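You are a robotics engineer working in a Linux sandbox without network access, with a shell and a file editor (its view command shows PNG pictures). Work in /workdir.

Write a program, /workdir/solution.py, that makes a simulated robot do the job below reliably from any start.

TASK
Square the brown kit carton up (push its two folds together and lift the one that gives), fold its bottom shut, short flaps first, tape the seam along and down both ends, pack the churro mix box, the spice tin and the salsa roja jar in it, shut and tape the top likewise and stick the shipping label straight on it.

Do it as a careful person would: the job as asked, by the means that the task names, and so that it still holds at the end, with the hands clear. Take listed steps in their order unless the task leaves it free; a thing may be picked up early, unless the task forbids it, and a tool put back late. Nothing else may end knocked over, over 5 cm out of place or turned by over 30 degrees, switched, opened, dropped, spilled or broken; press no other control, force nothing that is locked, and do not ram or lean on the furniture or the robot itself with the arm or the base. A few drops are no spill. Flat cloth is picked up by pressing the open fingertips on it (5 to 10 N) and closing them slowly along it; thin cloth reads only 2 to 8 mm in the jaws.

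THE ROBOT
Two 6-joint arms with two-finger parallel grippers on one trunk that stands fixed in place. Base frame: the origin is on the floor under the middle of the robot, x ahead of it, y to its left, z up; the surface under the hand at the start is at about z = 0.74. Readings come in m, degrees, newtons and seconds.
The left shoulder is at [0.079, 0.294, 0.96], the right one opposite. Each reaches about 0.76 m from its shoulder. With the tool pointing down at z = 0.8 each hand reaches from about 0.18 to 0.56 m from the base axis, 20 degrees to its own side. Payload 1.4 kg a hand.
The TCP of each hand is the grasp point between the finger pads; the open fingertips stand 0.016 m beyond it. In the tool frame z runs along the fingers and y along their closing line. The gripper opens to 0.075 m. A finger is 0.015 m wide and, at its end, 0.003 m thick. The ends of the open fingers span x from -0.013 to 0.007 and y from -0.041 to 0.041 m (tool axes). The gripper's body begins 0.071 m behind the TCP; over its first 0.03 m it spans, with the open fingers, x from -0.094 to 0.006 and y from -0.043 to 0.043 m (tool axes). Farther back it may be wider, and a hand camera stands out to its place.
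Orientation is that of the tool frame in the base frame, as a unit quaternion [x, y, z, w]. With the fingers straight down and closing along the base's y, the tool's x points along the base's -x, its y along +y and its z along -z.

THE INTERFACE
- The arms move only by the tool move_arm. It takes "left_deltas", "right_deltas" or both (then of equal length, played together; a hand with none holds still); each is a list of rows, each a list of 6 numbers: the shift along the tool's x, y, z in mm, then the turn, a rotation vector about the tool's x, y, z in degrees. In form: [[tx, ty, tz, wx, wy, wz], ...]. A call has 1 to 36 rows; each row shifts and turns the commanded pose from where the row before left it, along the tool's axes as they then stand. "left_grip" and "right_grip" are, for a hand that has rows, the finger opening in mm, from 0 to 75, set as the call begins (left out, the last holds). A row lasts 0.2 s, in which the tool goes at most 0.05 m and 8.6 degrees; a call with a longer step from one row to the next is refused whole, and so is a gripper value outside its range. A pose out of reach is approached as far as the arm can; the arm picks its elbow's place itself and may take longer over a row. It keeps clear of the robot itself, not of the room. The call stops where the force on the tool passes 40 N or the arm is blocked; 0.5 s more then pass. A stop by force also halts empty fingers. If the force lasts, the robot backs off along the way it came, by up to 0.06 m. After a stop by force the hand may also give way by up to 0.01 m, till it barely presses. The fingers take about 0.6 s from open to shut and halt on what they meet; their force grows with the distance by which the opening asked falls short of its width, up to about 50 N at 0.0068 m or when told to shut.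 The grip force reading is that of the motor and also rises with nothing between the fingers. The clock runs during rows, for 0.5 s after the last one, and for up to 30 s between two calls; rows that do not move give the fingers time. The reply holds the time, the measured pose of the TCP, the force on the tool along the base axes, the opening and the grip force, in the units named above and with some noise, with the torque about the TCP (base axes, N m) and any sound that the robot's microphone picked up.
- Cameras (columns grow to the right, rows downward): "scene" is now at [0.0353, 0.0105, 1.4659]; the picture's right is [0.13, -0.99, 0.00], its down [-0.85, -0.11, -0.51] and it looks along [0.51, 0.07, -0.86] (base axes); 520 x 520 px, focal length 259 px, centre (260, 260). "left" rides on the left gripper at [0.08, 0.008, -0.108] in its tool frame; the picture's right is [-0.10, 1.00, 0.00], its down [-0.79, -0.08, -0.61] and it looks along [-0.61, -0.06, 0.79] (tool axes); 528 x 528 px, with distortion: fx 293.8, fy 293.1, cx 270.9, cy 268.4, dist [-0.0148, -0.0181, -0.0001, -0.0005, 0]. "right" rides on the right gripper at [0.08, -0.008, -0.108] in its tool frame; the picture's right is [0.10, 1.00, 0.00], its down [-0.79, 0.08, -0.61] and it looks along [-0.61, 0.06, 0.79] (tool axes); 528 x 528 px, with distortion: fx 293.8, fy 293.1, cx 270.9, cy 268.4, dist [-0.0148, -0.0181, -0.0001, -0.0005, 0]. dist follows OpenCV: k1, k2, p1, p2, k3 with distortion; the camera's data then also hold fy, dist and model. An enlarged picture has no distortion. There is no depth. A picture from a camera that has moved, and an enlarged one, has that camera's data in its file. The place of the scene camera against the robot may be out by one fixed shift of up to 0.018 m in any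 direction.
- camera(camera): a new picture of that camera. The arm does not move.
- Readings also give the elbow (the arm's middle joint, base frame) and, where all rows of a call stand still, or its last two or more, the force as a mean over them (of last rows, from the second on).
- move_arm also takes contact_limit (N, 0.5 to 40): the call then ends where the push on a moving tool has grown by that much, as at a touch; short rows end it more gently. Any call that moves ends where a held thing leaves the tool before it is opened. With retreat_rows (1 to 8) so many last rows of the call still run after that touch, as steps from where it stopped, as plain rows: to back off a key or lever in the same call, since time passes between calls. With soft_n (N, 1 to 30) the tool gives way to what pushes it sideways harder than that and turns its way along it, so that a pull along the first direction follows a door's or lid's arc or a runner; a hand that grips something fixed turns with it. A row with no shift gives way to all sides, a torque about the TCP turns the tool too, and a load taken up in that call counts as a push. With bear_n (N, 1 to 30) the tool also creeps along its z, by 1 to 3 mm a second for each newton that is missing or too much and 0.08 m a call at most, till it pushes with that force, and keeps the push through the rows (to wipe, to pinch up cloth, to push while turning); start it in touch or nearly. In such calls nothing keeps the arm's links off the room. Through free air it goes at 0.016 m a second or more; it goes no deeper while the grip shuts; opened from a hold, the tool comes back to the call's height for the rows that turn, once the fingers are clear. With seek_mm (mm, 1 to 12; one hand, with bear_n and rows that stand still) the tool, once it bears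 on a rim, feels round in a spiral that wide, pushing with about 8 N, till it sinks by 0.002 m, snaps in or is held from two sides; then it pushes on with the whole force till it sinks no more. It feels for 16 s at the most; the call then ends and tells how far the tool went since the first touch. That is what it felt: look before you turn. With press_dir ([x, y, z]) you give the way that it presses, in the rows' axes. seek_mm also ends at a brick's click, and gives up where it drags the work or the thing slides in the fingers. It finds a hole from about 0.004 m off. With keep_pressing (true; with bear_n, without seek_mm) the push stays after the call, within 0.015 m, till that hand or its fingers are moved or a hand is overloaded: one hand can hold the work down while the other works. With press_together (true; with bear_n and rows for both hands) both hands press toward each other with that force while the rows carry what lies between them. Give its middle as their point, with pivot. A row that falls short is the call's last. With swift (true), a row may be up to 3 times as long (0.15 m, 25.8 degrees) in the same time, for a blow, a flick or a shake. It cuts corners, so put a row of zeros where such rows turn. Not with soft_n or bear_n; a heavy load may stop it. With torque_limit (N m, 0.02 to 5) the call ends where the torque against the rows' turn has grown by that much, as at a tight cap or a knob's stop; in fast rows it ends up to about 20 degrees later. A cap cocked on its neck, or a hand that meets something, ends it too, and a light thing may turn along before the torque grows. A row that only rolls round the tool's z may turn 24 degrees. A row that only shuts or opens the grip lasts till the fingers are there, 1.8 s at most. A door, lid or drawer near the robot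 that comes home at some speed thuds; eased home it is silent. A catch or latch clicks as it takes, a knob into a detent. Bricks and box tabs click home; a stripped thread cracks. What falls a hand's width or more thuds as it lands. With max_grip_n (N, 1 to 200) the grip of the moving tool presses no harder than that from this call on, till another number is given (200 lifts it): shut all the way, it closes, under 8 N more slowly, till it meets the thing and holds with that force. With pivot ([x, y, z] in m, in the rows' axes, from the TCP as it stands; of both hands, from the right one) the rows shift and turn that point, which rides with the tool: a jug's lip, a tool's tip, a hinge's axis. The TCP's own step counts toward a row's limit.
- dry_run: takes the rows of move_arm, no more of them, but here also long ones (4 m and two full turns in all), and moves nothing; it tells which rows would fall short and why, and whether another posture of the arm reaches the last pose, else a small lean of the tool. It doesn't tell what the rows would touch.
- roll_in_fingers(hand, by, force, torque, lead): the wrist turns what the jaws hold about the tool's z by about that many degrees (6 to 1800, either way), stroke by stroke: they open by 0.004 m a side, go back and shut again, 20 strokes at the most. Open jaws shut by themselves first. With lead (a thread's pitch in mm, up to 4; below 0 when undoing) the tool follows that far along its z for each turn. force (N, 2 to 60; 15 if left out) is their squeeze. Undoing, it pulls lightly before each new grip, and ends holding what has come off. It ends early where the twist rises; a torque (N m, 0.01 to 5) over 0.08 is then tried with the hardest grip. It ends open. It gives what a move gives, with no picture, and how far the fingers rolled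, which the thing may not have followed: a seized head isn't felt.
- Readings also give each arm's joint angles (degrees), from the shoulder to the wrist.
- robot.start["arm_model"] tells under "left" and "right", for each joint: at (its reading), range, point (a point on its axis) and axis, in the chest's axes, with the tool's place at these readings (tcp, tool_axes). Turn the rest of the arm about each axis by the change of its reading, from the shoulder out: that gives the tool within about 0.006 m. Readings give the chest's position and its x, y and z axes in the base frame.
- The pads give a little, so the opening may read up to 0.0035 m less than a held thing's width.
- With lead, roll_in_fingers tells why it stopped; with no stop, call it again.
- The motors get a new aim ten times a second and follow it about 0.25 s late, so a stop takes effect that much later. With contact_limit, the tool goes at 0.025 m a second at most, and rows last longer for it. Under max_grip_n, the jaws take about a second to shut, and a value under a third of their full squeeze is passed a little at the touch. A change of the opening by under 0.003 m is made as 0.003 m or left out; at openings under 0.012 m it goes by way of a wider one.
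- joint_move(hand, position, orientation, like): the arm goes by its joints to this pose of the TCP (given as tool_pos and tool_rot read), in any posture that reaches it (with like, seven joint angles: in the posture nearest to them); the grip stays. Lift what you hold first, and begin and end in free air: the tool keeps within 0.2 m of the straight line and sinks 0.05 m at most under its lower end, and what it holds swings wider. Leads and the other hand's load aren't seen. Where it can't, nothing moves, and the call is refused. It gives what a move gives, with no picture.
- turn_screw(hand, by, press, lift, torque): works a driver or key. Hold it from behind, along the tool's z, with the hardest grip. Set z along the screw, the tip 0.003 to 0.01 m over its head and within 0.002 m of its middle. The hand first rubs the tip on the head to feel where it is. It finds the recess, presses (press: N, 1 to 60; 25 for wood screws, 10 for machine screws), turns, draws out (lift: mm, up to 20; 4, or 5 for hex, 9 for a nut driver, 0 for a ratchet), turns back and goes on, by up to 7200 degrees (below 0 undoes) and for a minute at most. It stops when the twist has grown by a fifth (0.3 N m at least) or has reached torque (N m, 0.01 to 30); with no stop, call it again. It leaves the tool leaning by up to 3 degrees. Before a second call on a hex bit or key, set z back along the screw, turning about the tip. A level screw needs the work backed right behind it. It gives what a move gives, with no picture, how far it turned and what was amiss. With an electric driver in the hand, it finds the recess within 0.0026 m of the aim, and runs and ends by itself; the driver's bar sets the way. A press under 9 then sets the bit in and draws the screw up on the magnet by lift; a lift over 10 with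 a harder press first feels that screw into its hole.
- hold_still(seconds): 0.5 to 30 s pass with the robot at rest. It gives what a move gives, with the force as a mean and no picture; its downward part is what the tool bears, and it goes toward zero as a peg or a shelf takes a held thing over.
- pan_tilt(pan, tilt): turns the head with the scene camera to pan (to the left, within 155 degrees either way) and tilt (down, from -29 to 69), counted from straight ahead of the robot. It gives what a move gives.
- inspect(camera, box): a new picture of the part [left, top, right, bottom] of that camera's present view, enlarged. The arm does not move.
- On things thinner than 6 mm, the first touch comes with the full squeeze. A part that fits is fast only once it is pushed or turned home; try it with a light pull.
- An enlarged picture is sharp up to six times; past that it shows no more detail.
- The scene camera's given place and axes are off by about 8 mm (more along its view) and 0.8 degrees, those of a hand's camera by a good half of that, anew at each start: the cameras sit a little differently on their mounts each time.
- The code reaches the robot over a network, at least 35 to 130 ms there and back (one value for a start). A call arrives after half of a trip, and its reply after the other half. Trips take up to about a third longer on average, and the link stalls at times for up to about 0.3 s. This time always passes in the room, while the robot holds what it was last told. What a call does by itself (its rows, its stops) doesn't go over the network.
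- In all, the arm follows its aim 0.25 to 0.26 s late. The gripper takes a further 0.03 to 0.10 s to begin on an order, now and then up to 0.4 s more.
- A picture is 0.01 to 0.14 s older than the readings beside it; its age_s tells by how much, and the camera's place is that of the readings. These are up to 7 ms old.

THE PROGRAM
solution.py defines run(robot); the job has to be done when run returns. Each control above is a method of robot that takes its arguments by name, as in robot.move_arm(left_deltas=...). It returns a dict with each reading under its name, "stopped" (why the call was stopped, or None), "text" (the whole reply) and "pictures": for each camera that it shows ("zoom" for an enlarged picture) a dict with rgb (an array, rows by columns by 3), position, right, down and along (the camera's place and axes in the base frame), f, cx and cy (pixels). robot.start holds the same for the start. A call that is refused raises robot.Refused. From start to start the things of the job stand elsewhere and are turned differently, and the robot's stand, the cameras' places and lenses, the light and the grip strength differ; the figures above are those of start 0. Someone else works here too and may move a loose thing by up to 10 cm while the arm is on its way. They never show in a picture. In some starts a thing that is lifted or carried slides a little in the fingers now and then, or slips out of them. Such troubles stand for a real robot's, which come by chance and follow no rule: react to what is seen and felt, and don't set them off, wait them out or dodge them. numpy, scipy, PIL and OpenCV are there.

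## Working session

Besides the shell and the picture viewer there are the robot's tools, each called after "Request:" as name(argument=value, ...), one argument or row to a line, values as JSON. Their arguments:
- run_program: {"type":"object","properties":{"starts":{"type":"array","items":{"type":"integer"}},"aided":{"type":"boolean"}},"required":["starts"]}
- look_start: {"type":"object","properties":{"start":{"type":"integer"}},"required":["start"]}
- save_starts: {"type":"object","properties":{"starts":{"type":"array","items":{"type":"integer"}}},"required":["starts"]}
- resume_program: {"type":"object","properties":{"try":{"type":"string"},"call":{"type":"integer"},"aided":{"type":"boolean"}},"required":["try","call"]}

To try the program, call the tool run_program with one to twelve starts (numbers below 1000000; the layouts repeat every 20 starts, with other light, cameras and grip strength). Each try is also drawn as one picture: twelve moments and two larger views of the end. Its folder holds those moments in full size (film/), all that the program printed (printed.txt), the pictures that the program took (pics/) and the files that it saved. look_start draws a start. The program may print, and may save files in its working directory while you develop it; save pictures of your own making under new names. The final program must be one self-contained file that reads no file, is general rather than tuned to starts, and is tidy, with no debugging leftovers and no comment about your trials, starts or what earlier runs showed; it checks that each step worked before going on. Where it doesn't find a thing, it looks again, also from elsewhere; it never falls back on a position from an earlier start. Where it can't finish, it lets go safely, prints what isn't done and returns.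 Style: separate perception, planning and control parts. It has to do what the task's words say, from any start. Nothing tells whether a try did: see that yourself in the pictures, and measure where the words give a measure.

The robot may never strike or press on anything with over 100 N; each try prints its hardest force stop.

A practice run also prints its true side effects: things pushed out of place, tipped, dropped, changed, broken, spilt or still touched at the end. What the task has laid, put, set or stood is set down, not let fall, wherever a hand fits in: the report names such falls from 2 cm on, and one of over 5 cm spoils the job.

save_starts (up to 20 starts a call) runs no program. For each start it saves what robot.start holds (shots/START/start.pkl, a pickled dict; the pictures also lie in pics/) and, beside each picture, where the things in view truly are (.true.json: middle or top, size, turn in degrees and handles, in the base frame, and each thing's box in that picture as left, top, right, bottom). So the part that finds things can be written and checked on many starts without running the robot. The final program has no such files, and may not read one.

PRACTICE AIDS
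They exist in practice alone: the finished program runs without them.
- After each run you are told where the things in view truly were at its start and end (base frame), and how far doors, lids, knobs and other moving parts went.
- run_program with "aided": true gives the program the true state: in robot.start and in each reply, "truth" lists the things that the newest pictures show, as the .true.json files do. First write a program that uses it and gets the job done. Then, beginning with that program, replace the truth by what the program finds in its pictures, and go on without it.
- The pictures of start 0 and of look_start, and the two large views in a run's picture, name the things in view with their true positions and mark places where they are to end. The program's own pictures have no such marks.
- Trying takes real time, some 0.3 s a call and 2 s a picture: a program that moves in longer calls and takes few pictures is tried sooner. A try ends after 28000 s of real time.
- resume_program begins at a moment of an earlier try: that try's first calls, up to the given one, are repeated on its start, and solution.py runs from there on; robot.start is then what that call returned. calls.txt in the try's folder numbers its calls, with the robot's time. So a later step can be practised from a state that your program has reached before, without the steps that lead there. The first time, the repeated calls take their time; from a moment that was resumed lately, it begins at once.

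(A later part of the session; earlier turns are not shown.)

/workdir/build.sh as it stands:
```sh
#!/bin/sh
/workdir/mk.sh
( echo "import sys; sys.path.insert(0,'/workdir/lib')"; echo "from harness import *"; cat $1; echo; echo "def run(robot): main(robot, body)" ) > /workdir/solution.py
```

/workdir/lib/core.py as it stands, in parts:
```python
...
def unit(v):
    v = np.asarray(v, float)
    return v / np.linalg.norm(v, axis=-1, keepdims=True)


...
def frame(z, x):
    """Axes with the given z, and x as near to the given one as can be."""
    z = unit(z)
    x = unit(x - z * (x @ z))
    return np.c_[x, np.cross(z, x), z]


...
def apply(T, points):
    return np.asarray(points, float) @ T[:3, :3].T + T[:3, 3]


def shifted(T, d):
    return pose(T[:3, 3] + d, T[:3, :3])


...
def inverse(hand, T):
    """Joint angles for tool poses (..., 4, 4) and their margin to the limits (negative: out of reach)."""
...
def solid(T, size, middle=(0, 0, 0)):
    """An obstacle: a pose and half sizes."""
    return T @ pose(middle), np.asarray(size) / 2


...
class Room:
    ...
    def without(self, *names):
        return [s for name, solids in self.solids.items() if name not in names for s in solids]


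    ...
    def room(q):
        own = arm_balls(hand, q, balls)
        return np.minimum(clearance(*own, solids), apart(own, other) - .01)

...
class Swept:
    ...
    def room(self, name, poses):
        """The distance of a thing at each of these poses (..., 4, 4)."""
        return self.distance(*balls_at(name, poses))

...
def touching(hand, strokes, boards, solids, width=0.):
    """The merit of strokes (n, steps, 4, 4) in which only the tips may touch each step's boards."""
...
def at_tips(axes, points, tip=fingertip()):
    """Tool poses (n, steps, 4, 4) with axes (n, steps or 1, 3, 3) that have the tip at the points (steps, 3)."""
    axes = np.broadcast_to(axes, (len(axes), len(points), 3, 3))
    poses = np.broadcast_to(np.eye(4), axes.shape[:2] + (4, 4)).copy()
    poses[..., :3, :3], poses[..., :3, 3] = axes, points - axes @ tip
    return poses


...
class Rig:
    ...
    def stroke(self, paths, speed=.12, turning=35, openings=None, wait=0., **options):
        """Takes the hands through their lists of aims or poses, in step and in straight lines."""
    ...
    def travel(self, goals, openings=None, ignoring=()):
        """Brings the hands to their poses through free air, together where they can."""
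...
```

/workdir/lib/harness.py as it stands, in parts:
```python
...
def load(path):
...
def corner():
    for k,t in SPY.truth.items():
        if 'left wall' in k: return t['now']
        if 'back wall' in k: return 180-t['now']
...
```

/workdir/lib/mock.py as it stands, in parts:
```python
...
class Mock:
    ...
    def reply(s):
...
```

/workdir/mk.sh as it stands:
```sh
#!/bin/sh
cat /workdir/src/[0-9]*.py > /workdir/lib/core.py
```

```bash
cd /workdir
cat > dev/y3.py <<'E'
def body(robot):
    b=load('/workdir/runs/035_start16/ck_1.pkl');rig=b.rig;c=b.carton;G=c.ground[:3,:3];S=b.room.without('carton');boards=[[solid(c.T,[2*END,.25,2*FLANK])]]
    mid={h:apply(c.T,[-SIDE[h]*END,0,0]) for h in HANDS}
    st=[(sk,r) for sk in (-14,-10,10,14) for r in (90,270,75,105,255,285)];A=np.array([G@rot(X,r)@frame(X,Z)@rot(Y,sk) for sk,r in st]);P=at_tips(A[:,None],mid[LEFT][None]);m=touching(LEFT,P,boards,S,.07)
    k=np.argmax(np.minimum(m,.5)+np.abs(A[:,2,1]));L=P[k][0];say('left',st[k],m[k],(L[:3,:3].T@G[:,0]),inverse(LEFT,L)[0])
    rig.travel({LEFT:shifted(L,-.02*G[:,0])},{LEFT:.07})
    for ax,ay,w in ((20,0,0),(25,0,0),(-12,0,0),(-17,0,0),(0,18,0),(0,25,0),(0,25,.03),(14,14,0),(-12,14,0)):
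        A=[]
        for sy in (-1,1):
            n=unit([np.tan(np.radians(ax)),sy*np.tan(np.radians(ay)),1]);A+=[G@rot(X,r)@frame(-X,Z)@frame(n,X).T for r in range(0,360,10)]
        A=np.array(A);P=at_tips(A[:,None],mid[RIGHT][None]);m=touching(RIGHT,P,boards,S,w);k=m.argmax();T=P[k,0]
        if m[k]<=0: say(ax,ay,'infeasible');continue
        T=shifted(T,w/2*sin(ay)*G[:,0])
        rig.travel({RIGHT:shifted(T,.02*G[:,0])},{RIGHT:w});rig.stroke({RIGHT:[T,Aim(T,-10*G[:,0])],LEFT:[L,Aim(L,10*G[:,0])]},speed=.06)
        out=f'{ax} {ay} {w} q5 {inverse(RIGHT,T)[0][4]:.0f}'
        for s in (0,.025):
            rig.stroke({RIGHT:[Aim(shifted(T,-s*Z),-10*G[:,0])]},speed=.08);out+=f" | lag{n0(rig.lag(RIGHT)@G*1e3)} F{n0(np.array(rig.reply['right_contact_force'])@G)} c{corner():.0f}"
        say(out)
        T=shifted(T,-.015*Z);rig.stroke({RIGHT:[T,shifted(T,.02*G[:,0])],LEFT:[L,shifted(L,-.01*G[:,0])]})
E
./build.sh dev/y3.py
```

```text
(no output)
```

Request:
resume_program(
  try="035_start16",
  call=53,
  aided=true,
)

```text
start 16: the program ran to its end; ended at 150 s after 46 calls; force stops 0; side effects: none; picture: runs/039_start16/film.png
truly, at the start (base frame, m): brown kit carton middle [0.528, -0.083, 0.742], turned -94.0 degrees; churro mix box middle [0.439, 0.095, 0.759], turned 136.0 degrees; brown kit carton inside top [0.483, -0.08, 0.818], turned -94.0 degrees; spice tin middle [0.568, 0.252, 0.756], turned -12.0 degrees; salsa roja jar middle [0.424, 0.303, 0.76], turned 141.0 degrees; shipping label middle [0.665, 0.175, 0.815], turned -90.0 degrees; brown kit carton front bottom flap middle [0.439, -0.077, 0.742], turned to 0.0 degrees (shut 90.0, open 0.0); brown kit carton left bottom flap middle [0.445, -0.042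, 0.748], turned to 0.0 degrees (shut 90.0, open 0.0); brown kit carton back bottom flap middle [0.429, -0.226, 0.751], turned to 0.0 degrees (shut 90.0, open 0.0); brown kit carton left wall middle [0.53, -0.048, 0.748], turned to 2.0 degrees (shut 90.0, open 0.0); brown kit carton back wall middle [0.518, -0.232, 0.751], turned to 178.0 degrees (shut 90.0, open 0.0); brown kit carton left top flap middle [0.615, -0.053, 0.748], turned to 0.0 degrees (shut 90.0, open 0.0); brown kit carton front top flap middle [0.616, -0.089, 0.742], turned to 0.0 degrees (shut 90.0, open 0.0); brown kit carton back top flap middle [0.606, -0.238, 0.751], turned to 0.0 degrees (shut 90.0, open 0.0); folded teal t-shirt middle [0.576, 0.738, 0.791], turned -90.0 degrees
truly, at the end (base frame, m): brown kit carton middle [0.448, -0.035, 0.742], turned -96.0 degrees; churro mix box middle [0.505, 0.385, 0.759], turned 150.0 degrees; spice tin middle [0.568, 0.252, 0.756], turned -12.0 degrees; salsa roja jar middle [0.424, 0.303, 0.76], turned 141.0 degrees; shipping label middle [0.665, 0.175, 0.815], turned -90.0 degrees; brown kit carton left wall middle [0.459, 0.075, 0.819], turned to 88.9 degrees (shut 90.0, open 0.0); brown kit carton right wall middle [0.437, -0.147, 0.819], turned to 88.9 degrees (shut 90.0, open 0.0); brown kit carton right bottom flap middle [0.353, -0.139, 0.818], turned to 0.0 degrees (shut 90.0, open 0.0); brown kit carton left bottom flap middle [0.375, 0.084, 0.819], turned to -0.0 degrees (shut 90.0, open 0.0); brown kit carton left top flap middle [0.544, 0.066, 0.819], turned to 1.2 degrees (shut 90.0, open 0.0); brown kit carton right top flap middle [0.522, -0.156, 0.818], turned to 0.0 degrees (shut 90.0, open 0.0); brown kit carton back wall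 middle [0.448, -0.037, 0.895], turned to 91.1 degrees (shut 90.0, open 0.0); brown kit carton front bottom flap middle [0.36, -0.026, 0.742], turned to 0.1 degrees (shut 90.0, open 0.0); brown kit carton back bottom flap middle [0.36, -0.028, 0.895], turned to 0.0 degrees (shut 90.0, open 0.0); brown kit carton front top flap middle [0.537, -0.043, 0.742], turned to 0.1 degrees (shut 90.0, open 0.0); brown kit carton back top flap middle [0.536, -0.046, 0.895], turned to 0.0 degrees (shut 90.0, open 0.0)
truly, parts that move: brown kit carton front bottom flap turns from 90 (shut) to 0 (open) degrees: 0 at the start, 0 to 0.1 on the way, 0.1 at the end; brown kit carton left bottom flap turns from 90 (shut) to 0 (open) degrees: 0 at the start, 0 to 0 on the way, -0 at the end; brown kit carton back bottom flap turns from 90 (shut) to 0 (open) degrees: 0 at the start, 0 to 0 on the way, 0 at the end; brown kit carton left wall turns from 90 (shut) to 0 (open) degrees: 2 at the start, 2 to 90 on the way, 88.9 at the end; brown kit carton back wall turns from 90 (shut) to 0 (open) degrees: 178 at the start, 90 to 178 on the way, 91.1 at the end; brown kit carton left top flap turns from 90 (shut) to 0 (open) degrees: 0 at the start, 0 to 1.2 on the way, 1.2 at the end; brown kit carton front top flap turns from 90 (shut) to 0 (open) degrees: 0 at the start, 0 to 0.1 on the way, 0.1 at the end; brown kit carton back top flap turns from 90 (shut) to 0 (open) degrees: 0 at the start, 0 to 0 on the way, 0 at the end
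```

```bash
cd /workdir && cat runs/039_start16/log.txt | cut -c1-190
```

```text
[53 87s] left (-14, 75) 0.5629290728838773 [0.242 0.    0.97 ] [  4.399  63.418 109.561 -65.08   11.755  87.027]
[58 94s] 20 0 0 q5 20 | lag[1 1 1] F[9 0 -1] c90 | lag[1 -1 -11] F[9 -4 7] c90
[63 100s] 25 0 0 q5 25 | lag[1 1 -1] F[9 -1 -0] c90 | lag[1 1 -2] F[7 -2 2] c90
[68 109s] -12 0 0 q5 17 | lag[3 2 -2] F[8 -1 1] c90 | lag[6 -3 -25] F[10 -1 9] c90
[73 116s] -17 0 0 q5 19 | lag[2 1 -2] F[8 -1 -1] c89 | lag[6 -3 -25] F[12 -3 9] c90
[78 123s] 0 18 0 q5 17 | lag[3 2 1] F[8 1 -2] c89 | lag[5 0 -21] F[8 -4 5] c89
[83 129s] 0 25 0 q5 22 | lag[3 -0 0] F[7 -0 -2] c90 | lag[3 -2 -5] F[8 -3 3] c90
[88 135s] 0 25 0.03 q5 27 | lag[3 3 -0] F[9 1 -1] c90 | lag[3 2 -4] F[8 -5 2] c90
[93 142s] 14 14 0 q5 18 | lag[2 -0 2] F[8 1 -0] c89 | lag[3 -6 -21] F[10 -3 10] c89
[98 149s] -12 14 0 q5 17 | lag[2 -0 0] F[8 2 0] c89 | lag[4 -2 -23] F[7 -4 5] c89
[99 150s] end
```

```bash
cd /workdir; wc -l src/*.py
```

```text
   118 src/00_geometry.py
   115 src/10_arm.py
   122 src/20_things.py
   289 src/30_vision.py
   119 src/35_find.py
   114 src/40_calibration.py
   170 src/50_room.py
   126 src/52_handling.py
   303 src/54_carton.py
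   120 src/56_packing.py
    53 src/58_places.py
   250 src/60_rig.py
   208 src/70_bench.py
    60 src/75_roller.py
   455 src/80_job.py
    16 src/90_run.py
  2638 total
```

```bash
cd /workdir; cat src/54_carton.py
```

```text
# ======================================================================================
# Planning: strokes on the carton
# ======================================================================================

SKID = .006  # so far open, the right hand's lower finger rides on the table and the upper one meets the fold
FOLD_TIPS = {LEFT: fingertip(0, -1), RIGHT: fingertip(SKID, 1)}
SQUEEZE, CARTON_WEIGHT = 10., .9


def poses_of(aims):
    return np.array([aim.T for aim in aims])


def fold_aim(carton, hand, style, along, up, force=(0, 0), lean=51):
    """A fingertip at a place in the carton's cross-section."""
    tilt, skew = style
    R = rot(Z, skew) @ rot(X, tilt) @ frame(SIDE[hand] * sin(lean) * X - cos(lean) * Z, -Y)
    return Aim(carton.ground @ placed(R, FOLD_TIPS[hand], np.array([along, 0, up])),
               carton.ground[:3, :3] @ [force[0], 0, force[1]], FOLD_TIPS[hand])


def raising(carton, styles, corner, push, slack=0.):
    """Both hands on the two folds at this corner angle, pushed toward each other."""
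    fold = np.array([LENGTH / 2, BOARD]) + (BREADTH + slack) * np.array([cos(corner), sin(corner)])
    force = push * unit(fold + [LENGTH / 2, 0])
    lean = np.interp(corner, [50, 100], [51, 62])
    return {LEFT: fold_aim(carton, LEFT, styles[LEFT], -LENGTH / 2 - slack, .002, (force[0], -3), lean),
            RIGHT: fold_aim(carton, RIGHT, styles[RIGHT], *fold, -force)}


def skidding(carton, styles, off, up, push=0., press=0.):
    """Both hands beside the folds of the flat carton."""
    return {LEFT: fold_aim(carton, LEFT, styles[LEFT], -LENGTH / 2 - off, .002 + up, (push, -press)),
            RIGHT: fold_aim(carton, RIGHT, styles[RIGHT], LENGTH / 2 + BREADTH + off, .007 + up, (-push, -press))}


def squaring_strokes(carton, styles):
    steps = [skidding(carton, styles, .02, up) for up in (.04, 0)] + [raising(carton, styles, c, 0) for c in (30, 70, 100, 135)]
    return {hand: poses_of([step[hand] for step in steps]) for hand in HANDS}


def plan_squaring(places, table, solids):
    """For each place of the flat carton: each hand's tilt and skew for squaring it there, and a score."""
    styles = {LEFT: [(tilt, skew) for tilt in (0, 10, 20) for skew in (-15, 0, 15)], RIGHT: [(0, skew) for skew in (-25, -12, 0)]}
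    origin = Carton((0, 0, 0), corner=FLAT)
    strokes = {hand: np.array([squaring_strokes(origin, dict.fromkeys(HANDS, style))[hand] for style in styles[hand]])
               for hand in HANDS}
    dislikes = {hand: np.abs(np.array(styles[hand]) - [10 * (hand == LEFT), 0]).sum(1) / 100 for hand in HANDS}
    outline = surface_points(origin.faces())
    for place in places:
        T = planar(*place, 0)
        if min(apply(T, [[-.14, 0, 0], [.29, 0, 0]])[:, 0]) < table[0] + .04 or clearance(apply(T, outline), .008, solids[1:]) < 0:
            yield None, -9
        else:
            scores = {hand: graded(merit(hand, T @ strokes[hand], hand_balls(0), solids, .005), dislikes[hand]) for hand in HANDS}
            yield {hand: styles[hand][scores[hand].argmax()] for hand in HANDS}, sum(s.max() for s in scores.values())


def sliding_path(start, goal):
    return np.array([planar(*place, TABLE) for place in np.linspace(start.place, goal.place, 4)])


def plan_sliding(start, goal, solids):
    """The right hand's open fingertips pressed on the flat carton, along its way."""
    styles = list(itertools.product((.03, .075, .12), (-.035, 0), range(0, 360, 30), (-30, -15, 0, 15)))
    grips = np.array([placed(frame(-Z, heading(yaw)) @ rot(Y, lean), fingertip(), np.array([x, y, .012])) for x, y, yaw, lean in styles])
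    strokes = sliding_path(start, goal) @ grips[:, None]
    dislikes = np.abs(np.array(styles) - [.075, 0, 0, 0]) @ [3, 3, 0, .01]
    return pick(strokes, merit(RIGHT, approached(strokes, .03 * Z), hand_balls(OPEN), solids, .012), dislikes)


def attitudes(directions, rolls=range(0, 360, 30)):
    return np.array([frame(z, Z + .01 * Y) @ rot(Z, roll) for z in directions for roll in rolls])


def cone(axis, angles):
    """Directions at these angles from an axis."""
    axes = frame(axis, np.array([.3, .5, .8]))
    return [axes @ (sin(a) * heading(b) + cos(a) * Z) for a in angles for b in np.arange(0, 360, min(360, 15 / (sin(a) + .01)))]


def touching(hand, strokes, boards, solids, width=0.):
    """The merit of strokes (n, steps, 4, 4) in which only the tips may touch each step's boards."""
    balls = hand_balls(width)
    merits = merit(hand, strokes, balls, solids, .012)
    away = np.linalg.norm(balls[:, None, :3] - [fingertip(width, finger) for finger in (-1, 1)], axis=-1).min(1)
    body = np.c_[balls[:, :3], balls[:, 3] + np.minimum(.08 * away - .002, .004)][away > .012]
    for k, step in enumerate(boards):
        keep = merits > 0
        middles, radii = arm_balls(hand, inverse(hand, strokes[keep, k])[0], body)
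        merits[keep] = np.minimum(merits[keep], .6 + clearance(middles, radii, step) / .008)
    return merits


def at_tips(axes, points, tip=fingertip()):
    """Tool poses (n, steps, 4, 4) with axes (n, steps or 1, 3, 3) that have the tip at the points (steps, 3)."""
    axes = np.broadcast_to(axes, (len(axes), len(points), 3, 3))
    poses = np.broadcast_to(np.eye(4), axes.shape[:2] + (4, 4)).copy()
    poses[..., :3, :3], poses[..., :3, 3] = axes, points - axes @ tip
    return poses


def approached(strokes, shifts, steps=(0,)):
    """Strokes (n, steps, 4, 4) followed by the poses from which they are begun or to which they are left."""
    extra = strokes[:, steps].copy()
    extra[..., :3, 3] += shifts
    return np.concatenate([strokes, extra], 1)


def graded(merits, dislikes):
    return np.where(merits > 0, merits - dislikes, -9)


def pick(strokes, merits, dislikes):
    scores = graded(merits, dislikes)
    return strokes[scores.argmax()], scores.max()


def pick_pair(strokes, scores, balls, enough=.03):
    """The best stroke of each hand among those in which the two arms keep apart, step by step."""
    best, bodies = {}, {}
    for hand in HANDS:
        usable = np.flatnonzero(scores[hand] > -9)
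        if not len(usable):
            return None, -9
        middles, radii = arm_balls(hand, inverse(hand, strokes[hand][usable])[0], balls[hand])
        intrusion = (radii - SIDE[hand] * middles[..., 1]).max(-1).mean(-1)
        chosen = np.union1d(*(np.argsort(weight * intrusion - scores[hand][usable])[:12] for weight in (0, 25)))
        best[hand], bodies[hand] = usable[chosen], (middles[chosen], radii)
    room = np.array([apart((middles, bodies[LEFT][1]), bodies[RIGHT]).min(-1) for middles in bodies[LEFT][0]])
    joint = graded(np.minimum(1.5 * room / enough - .5, 1), 1 - (scores[LEFT][best[LEFT], None] + scores[RIGHT][best[RIGHT]]) / 2)
    chosen = np.unravel_index(joint.argmax(), joint.shape)
    return {hand: strokes[hand][best[hand][k]] for hand, k in zip(HANDS, chosen)}, joint.max()


TURNING_GAPS = .07, .055, .04  # of the left fingers


def turning_path(start, goal, angle):
    """Poses of the carton as it is lifted, rolled about its length and set down."""
    path = [start.T]
    height = TABLE + .165 if angle else start.T[2, 3] + .025
    for t in np.linspace(0, 1, 2 + max(1, abs(angle) // 30)):
        place = start.place + (goal.place - start.place) * t
        middle = start.T[:3, 3] + (goal.T[:3, 3] - start.T[:3, 3]) * t
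        R = rot(Z, place[2] - start.place[2]) @ start.T[:3, :3] @ rot(X, angle * t)
        path.append(pose([*middle[:2], height], R))
    return np.array(path + [pose(goal.T[:3, 3], path[-1][:3, :3])])


def plan_turning(start, goal, angle, solids):
    """The left hand's two fingertips turn the carton and keep a loose one square; the right hand's one is its pivot."""
    path = turning_path(start, goal, angle)
    rise = .018 * path[-1][2, :3] * (goal.stance == ON_BOTTOM)
    ends = {hand: apply_all(path, rise - SIDE[hand] * END * X) for hand in HANDS}
    boards = [[solid(T, [2 * END, .25, 2 * FLANK])] for T in path]
    styles = np.array([(skew, roll) for skew in (-45, -30, -15, 0, 15, 22, 30) for roll in range(0, 360, 15)
                       if abs(sin(roll)) > .7 or not start.loose])
    grips = np.array([rot(X, roll) @ frame(X, Z) @ rot(Y, skew) for skew, roll in styles])
    left = at_tips(path[:, :3, :3] @ grips[:, None], ends[LEFT])
    dislikes = np.abs(styles[:, 0]) / 200 + start.loose * (1 - np.abs(sin(styles[:, 1])))
    outward = .025 * path[[0, -1], :3, 0]
    picks = [(*pick(left, touching(LEFT, approached(left, -outward, (0, -1)), boards, solids, width),
                    dislikes + 15 * (TURNING_GAPS[0] - width)), width) for width in TURNING_GAPS]
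    left, left_score, width = max(picks, key=lambda found: found[1])
    yaws = np.array([rot(Z, azimuth(T[:3, 0])) for T in path])
    axes = attitudes(cone(-X, (15, 30, 45, 58)))
    right = at_tips(yaws @ axes[:, None], ends[RIGHT])
    on_edge = np.abs(axes[:, 0, 0]) < .2
    merits = touching(RIGHT, approached(right, outward, (0, -1)), boards, solids)
    right, right_score = pick(right, merits, .6 * (1 + axes[:, 0, 2]) + .3 * on_edge)
    return ({LEFT: left, RIGHT: right}, path[:, :3, 0], width), min(left_score, right_score)


def plan_turning_over(start, goal, solids):
    """The carton halfway from standing bottom up to standing on its bottom, and the angle of both quarter turns."""
    place = (start.place + goal.place) / 2
    ways = [(Carton(place, short=90, long=90), -90), (Carton(place, base=90), 90)]
    scores = [min(plan_turning(*ends, angle, solids)[1] for ends in ((start, lying), (lying, goal))) for lying, angle in ways]
    return ways[np.argmax(scores)], max(scores)


def on_flap(carton, wall, angle, radius, along=0.):
    """A point on the outside of an upper flap that is folded in by the angle, and the way to push it."""
    out = {"left": -X, "right": X, "front": Y, "back": -Y}[wall]
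    hinge = out * LENGTH / 2 + (SHORT_HINGE - LONG_HINGE) * Z if wall in SHORT else out * BREADTH / 2
    normal = out * cos(angle) + Z * sin(angle)
    point = hinge + radius * (Z * cos(angle) - out * sin(angle)) + BOARD * normal + along * (Y if wall in SHORT else X)
    return apply(carton.lid, point), -carton.lid[:3, :3] @ normal


def against_flap(carton, wall, steps, axes, along=0., width=0.):
    """Strokes (n, steps, 4, 4) whose fingers just touch a flap at each angle and radius, the ways to push,
    and how far the tips stay off the flap."""
    points, pushes = map(np.array, zip(*(on_flap(carton, wall, angle, radius, along) for angle, radius in steps)))
    radial = np.array([on_flap(carton, wall, angle, radius + 1, along)[0] for angle, radius in steps]) - points
    strokes = at_tips(axes[:, None], points)
    edges = np.einsum("nij,pj->npi", axes, finger_edges(width) - fingertip())
    off = np.where(edges @ radial.T < FLAP - np.array(steps)[:, 1], edges @ pushes.T, 0).max(1)
    strokes[..., :3, 3] -= off[..., None] * pushes
    return strokes, pushes, off


FOLDING_GAP, FLAP_RADIUS = .05, .058
BACKING = [(-35, .033), (2, .033)]  # so near its crease, a flap holds the carton against a push from the other side


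def folding(*angles):
    return [(angle, FLAP_RADIUS) for angle in angles]


def plan_short_flaps(carton, deepest, solids):
    """Each hand backs and folds its short flap with both fingers, which keeps the carton square."""
    steps = BACKING + folding(-20, 0, 20, 40, 55, 85, 112, deepest)
    strokes, scores, pushes = {}, {}, {}
    boards = [sheets(carton.but(short=max(angle, 0)).faces()) for angle, _ in steps]
    styles = np.array(list(itertools.product(range(10, 50, 8), (-1, 1), (-15, 0, 15), (-8, 0, 8))))
    for hand in HANDS:
        axes = np.array([carton.lid[:3, :3] @ rot(Z, yaw) @ rot(X, roll) @ rot(Y, -SIDE[hand] * lean) @ frame(-Z, side * X)
                         for lean, side, yaw, roll in styles])
        strokes[hand], pushes[hand], off = against_flap(carton, hand, steps, axes, 0, FOLDING_GAP)
        merits = touching(hand, strokes[hand], boards, solids, FOLDING_GAP)
        scores[hand] = graded(merits, np.abs(styles - [30, 0, 0, 0]) @ [.005, 0, .02, .02] + 20 * off[:, 1])
    poses, score = pick_pair(strokes, scores, dict.fromkeys(HANDS, hand_balls(FOLDING_GAP)))
    return (poses, pushes), score


FAR_FLAP = folding(-20, 0, 18, 38, 62, 90)

# The near long flap: its angle, and the left hand's roll about the seam and its opening.
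NEAR_FLAP = np.array([(0, 22, .06), (18, 22, .06), (36, 18, .06), (55, 12, .06), (72, 5, .05), (90, 0, .036)])
HOLD_ALONG = -.055


def plan_long_flaps(carton, solids):
    """The right fingertip shuts the far flap while the left hand grips the near one; that hand then shuts it and stands on both."""
    R = carton.lid[:3, :3]

    def boards(far, near):
        return sheets(carton.but(short=90, long=np.maximum([far, near], carton.long)).faces())

    wanted = R @ unit([-.6, -.1, -1])
    axes = attitudes(cone(wanted, (0, 12, 24, 36)), range(0, 360, 20))
    right, far_pushes, off = against_flap(carton, "front", FAR_FLAP, axes, HOLD_ALONG + .065)
    right_scores = graded(touching(RIGHT, right, [boards(angle, 0) for angle, _ in FAR_FLAP], solids),
                          1 - axes[:, :, 2] @ wanted + 30 * off[:, 2:].max(1))

    points, near_pushes = map(np.array, zip(*(on_flap(carton, "back", angle, FLAP_RADIUS, HOLD_ALONG) for angle in NEAR_FLAP[:, 0])))
    middle = on_flap(carton, "back", 0, .048, HOLD_ALONG)[0] + BOARD / 2 * near_pushes[0]
    styles = np.array(list(itertools.product((10, 20, 30, 40), (-1, 1), (-10, 0, 10, 20))))
    left = np.array([[pose(middle, R @ rot(Y, -lean) @ frame(-Z, side * X))]
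                     + [placed(R @ rot(X, roll) @ rot(Z, yaw) @ rot(Y, -lean) @ frame(-Z, side * X), fingertip(width, side), point)
                        for (_, roll, width), point in zip(NEAR_FLAP, points)] for lean, side, yaw in styles])
    left_boards = [boards(0, 0)] + [boards(90, angle) for angle in NEAR_FLAP[:3, 0]]
    merits = touching(LEFT, approached(left, .055 * Z), left_boards, solids, NEAR_FLAP[0, 2])
    left_scores = graded(merits, np.abs(styles - [30, -1, 0]) @ [.01, .1, .005])

    count = len(FAR_FLAP)
    steps = np.arange(count + len(NEAR_FLAP))
    poses, score = pick_pair({LEFT: left[:, np.maximum(steps - count + 1, 0)], RIGHT: right[:, np.minimum(steps, count - 1)]},
                             {LEFT: left_scores, RIGHT: right_scores}, {LEFT: hand_balls(NEAR_FLAP[0, 2]), RIGHT: hand_balls(0)})
    return poses and ((poses[RIGHT][:count], far_pushes), poses[LEFT][0], (poses[LEFT][count:], near_pushes)), score


def gun_pose(roller, way, elevation):
    """The upright gun with its roller at a point; at elevation 0 the handle leads along the way."""
    u = -(way * cos(elevation) + Z * sin(elevation))
    v = Z * cos(elevation) - way * sin(elevation)
    return placed(np.c_[u, v, np.cross(u, v)], ROLLER, roller)


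BEND = np.pi / 2 * ROLLER_RADIUS  # the roller's way round an edge
TAIL = END + BEND + .052  # where the tape begins and ends
FIRST_WALL, LAST_WALL = 112, 2  # the gun's elevation on the right and on the left wall
TAPING_GRASP = gun_grasp(1, -2)


def on_seam(carton, along, elevation, off=0.):
    """The gun with its roller on the tape's way, counted from the middle toward the left end, and the way to press."""
    past = abs(along) - END
    angle = 90 * np.clip(past / BEND, 0, 1)
    normal = -np.sign(along) * sin(angle) * X + cos(angle) * Z
    touch = np.array([-np.clip(along, -END, END), 0, BOARD - max(past - BEND, 0)])
    roller = apply(carton.lid, touch + (ROLLER_RADIUS + off) * normal)
    return gun_pose(roller, -carton.lid[:3, 0], elevation), -carton.lid[:3, :3] @ normal


def plan_taping(carton, solids):
    """The left hand's hold on the top while the roller is on the left wall."""
    poses = np.array([on_seam(carton, *step)[0] @ TAPING_GRASP for step in ((END + BEND, LAST_WALL, .012), (TAIL, LAST_WALL))])
    balls = np.vstack([hand_balls(gripped_width(GUN)), thing_balls(GUN, inv(TAPING_GRASP))])
    axes = attitudes(cone(-Z, (0, 12, 24, 36, 45)))
    spots = np.array(list(itertools.product((-.03, 0, .03), (-.04, 0, .04), [BOARD])))
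    holds = np.concatenate([at_tips(axes[:, None], apply(carton.lid, [spot])) for spot in spots])
    merits = touching(LEFT, approached(holds, .03 * Z), [sheets(carton.but(short=90, long=90).faces())], solids)
    middles, radii = arm_balls(RIGHT, inverse(RIGHT, poses)[0], balls)
    usable = merits > 0
    room = apart(arm_balls(LEFT, inverse(LEFT, holds[usable, 0])[0], hand_balls(0)), (middles.reshape(-1, 3), np.tile(radii, 2)))
    merits[usable] = np.minimum(merits[usable], room / .03 - .4)
    dislikes = (1 + holds[:, 0, 2, 2]) + np.repeat(2 * spots[:, 0] + .06 + 2 * np.abs(spots[:, 1]), len(axes))
    return pick(holds[:, 0], merits, dislikes)
```

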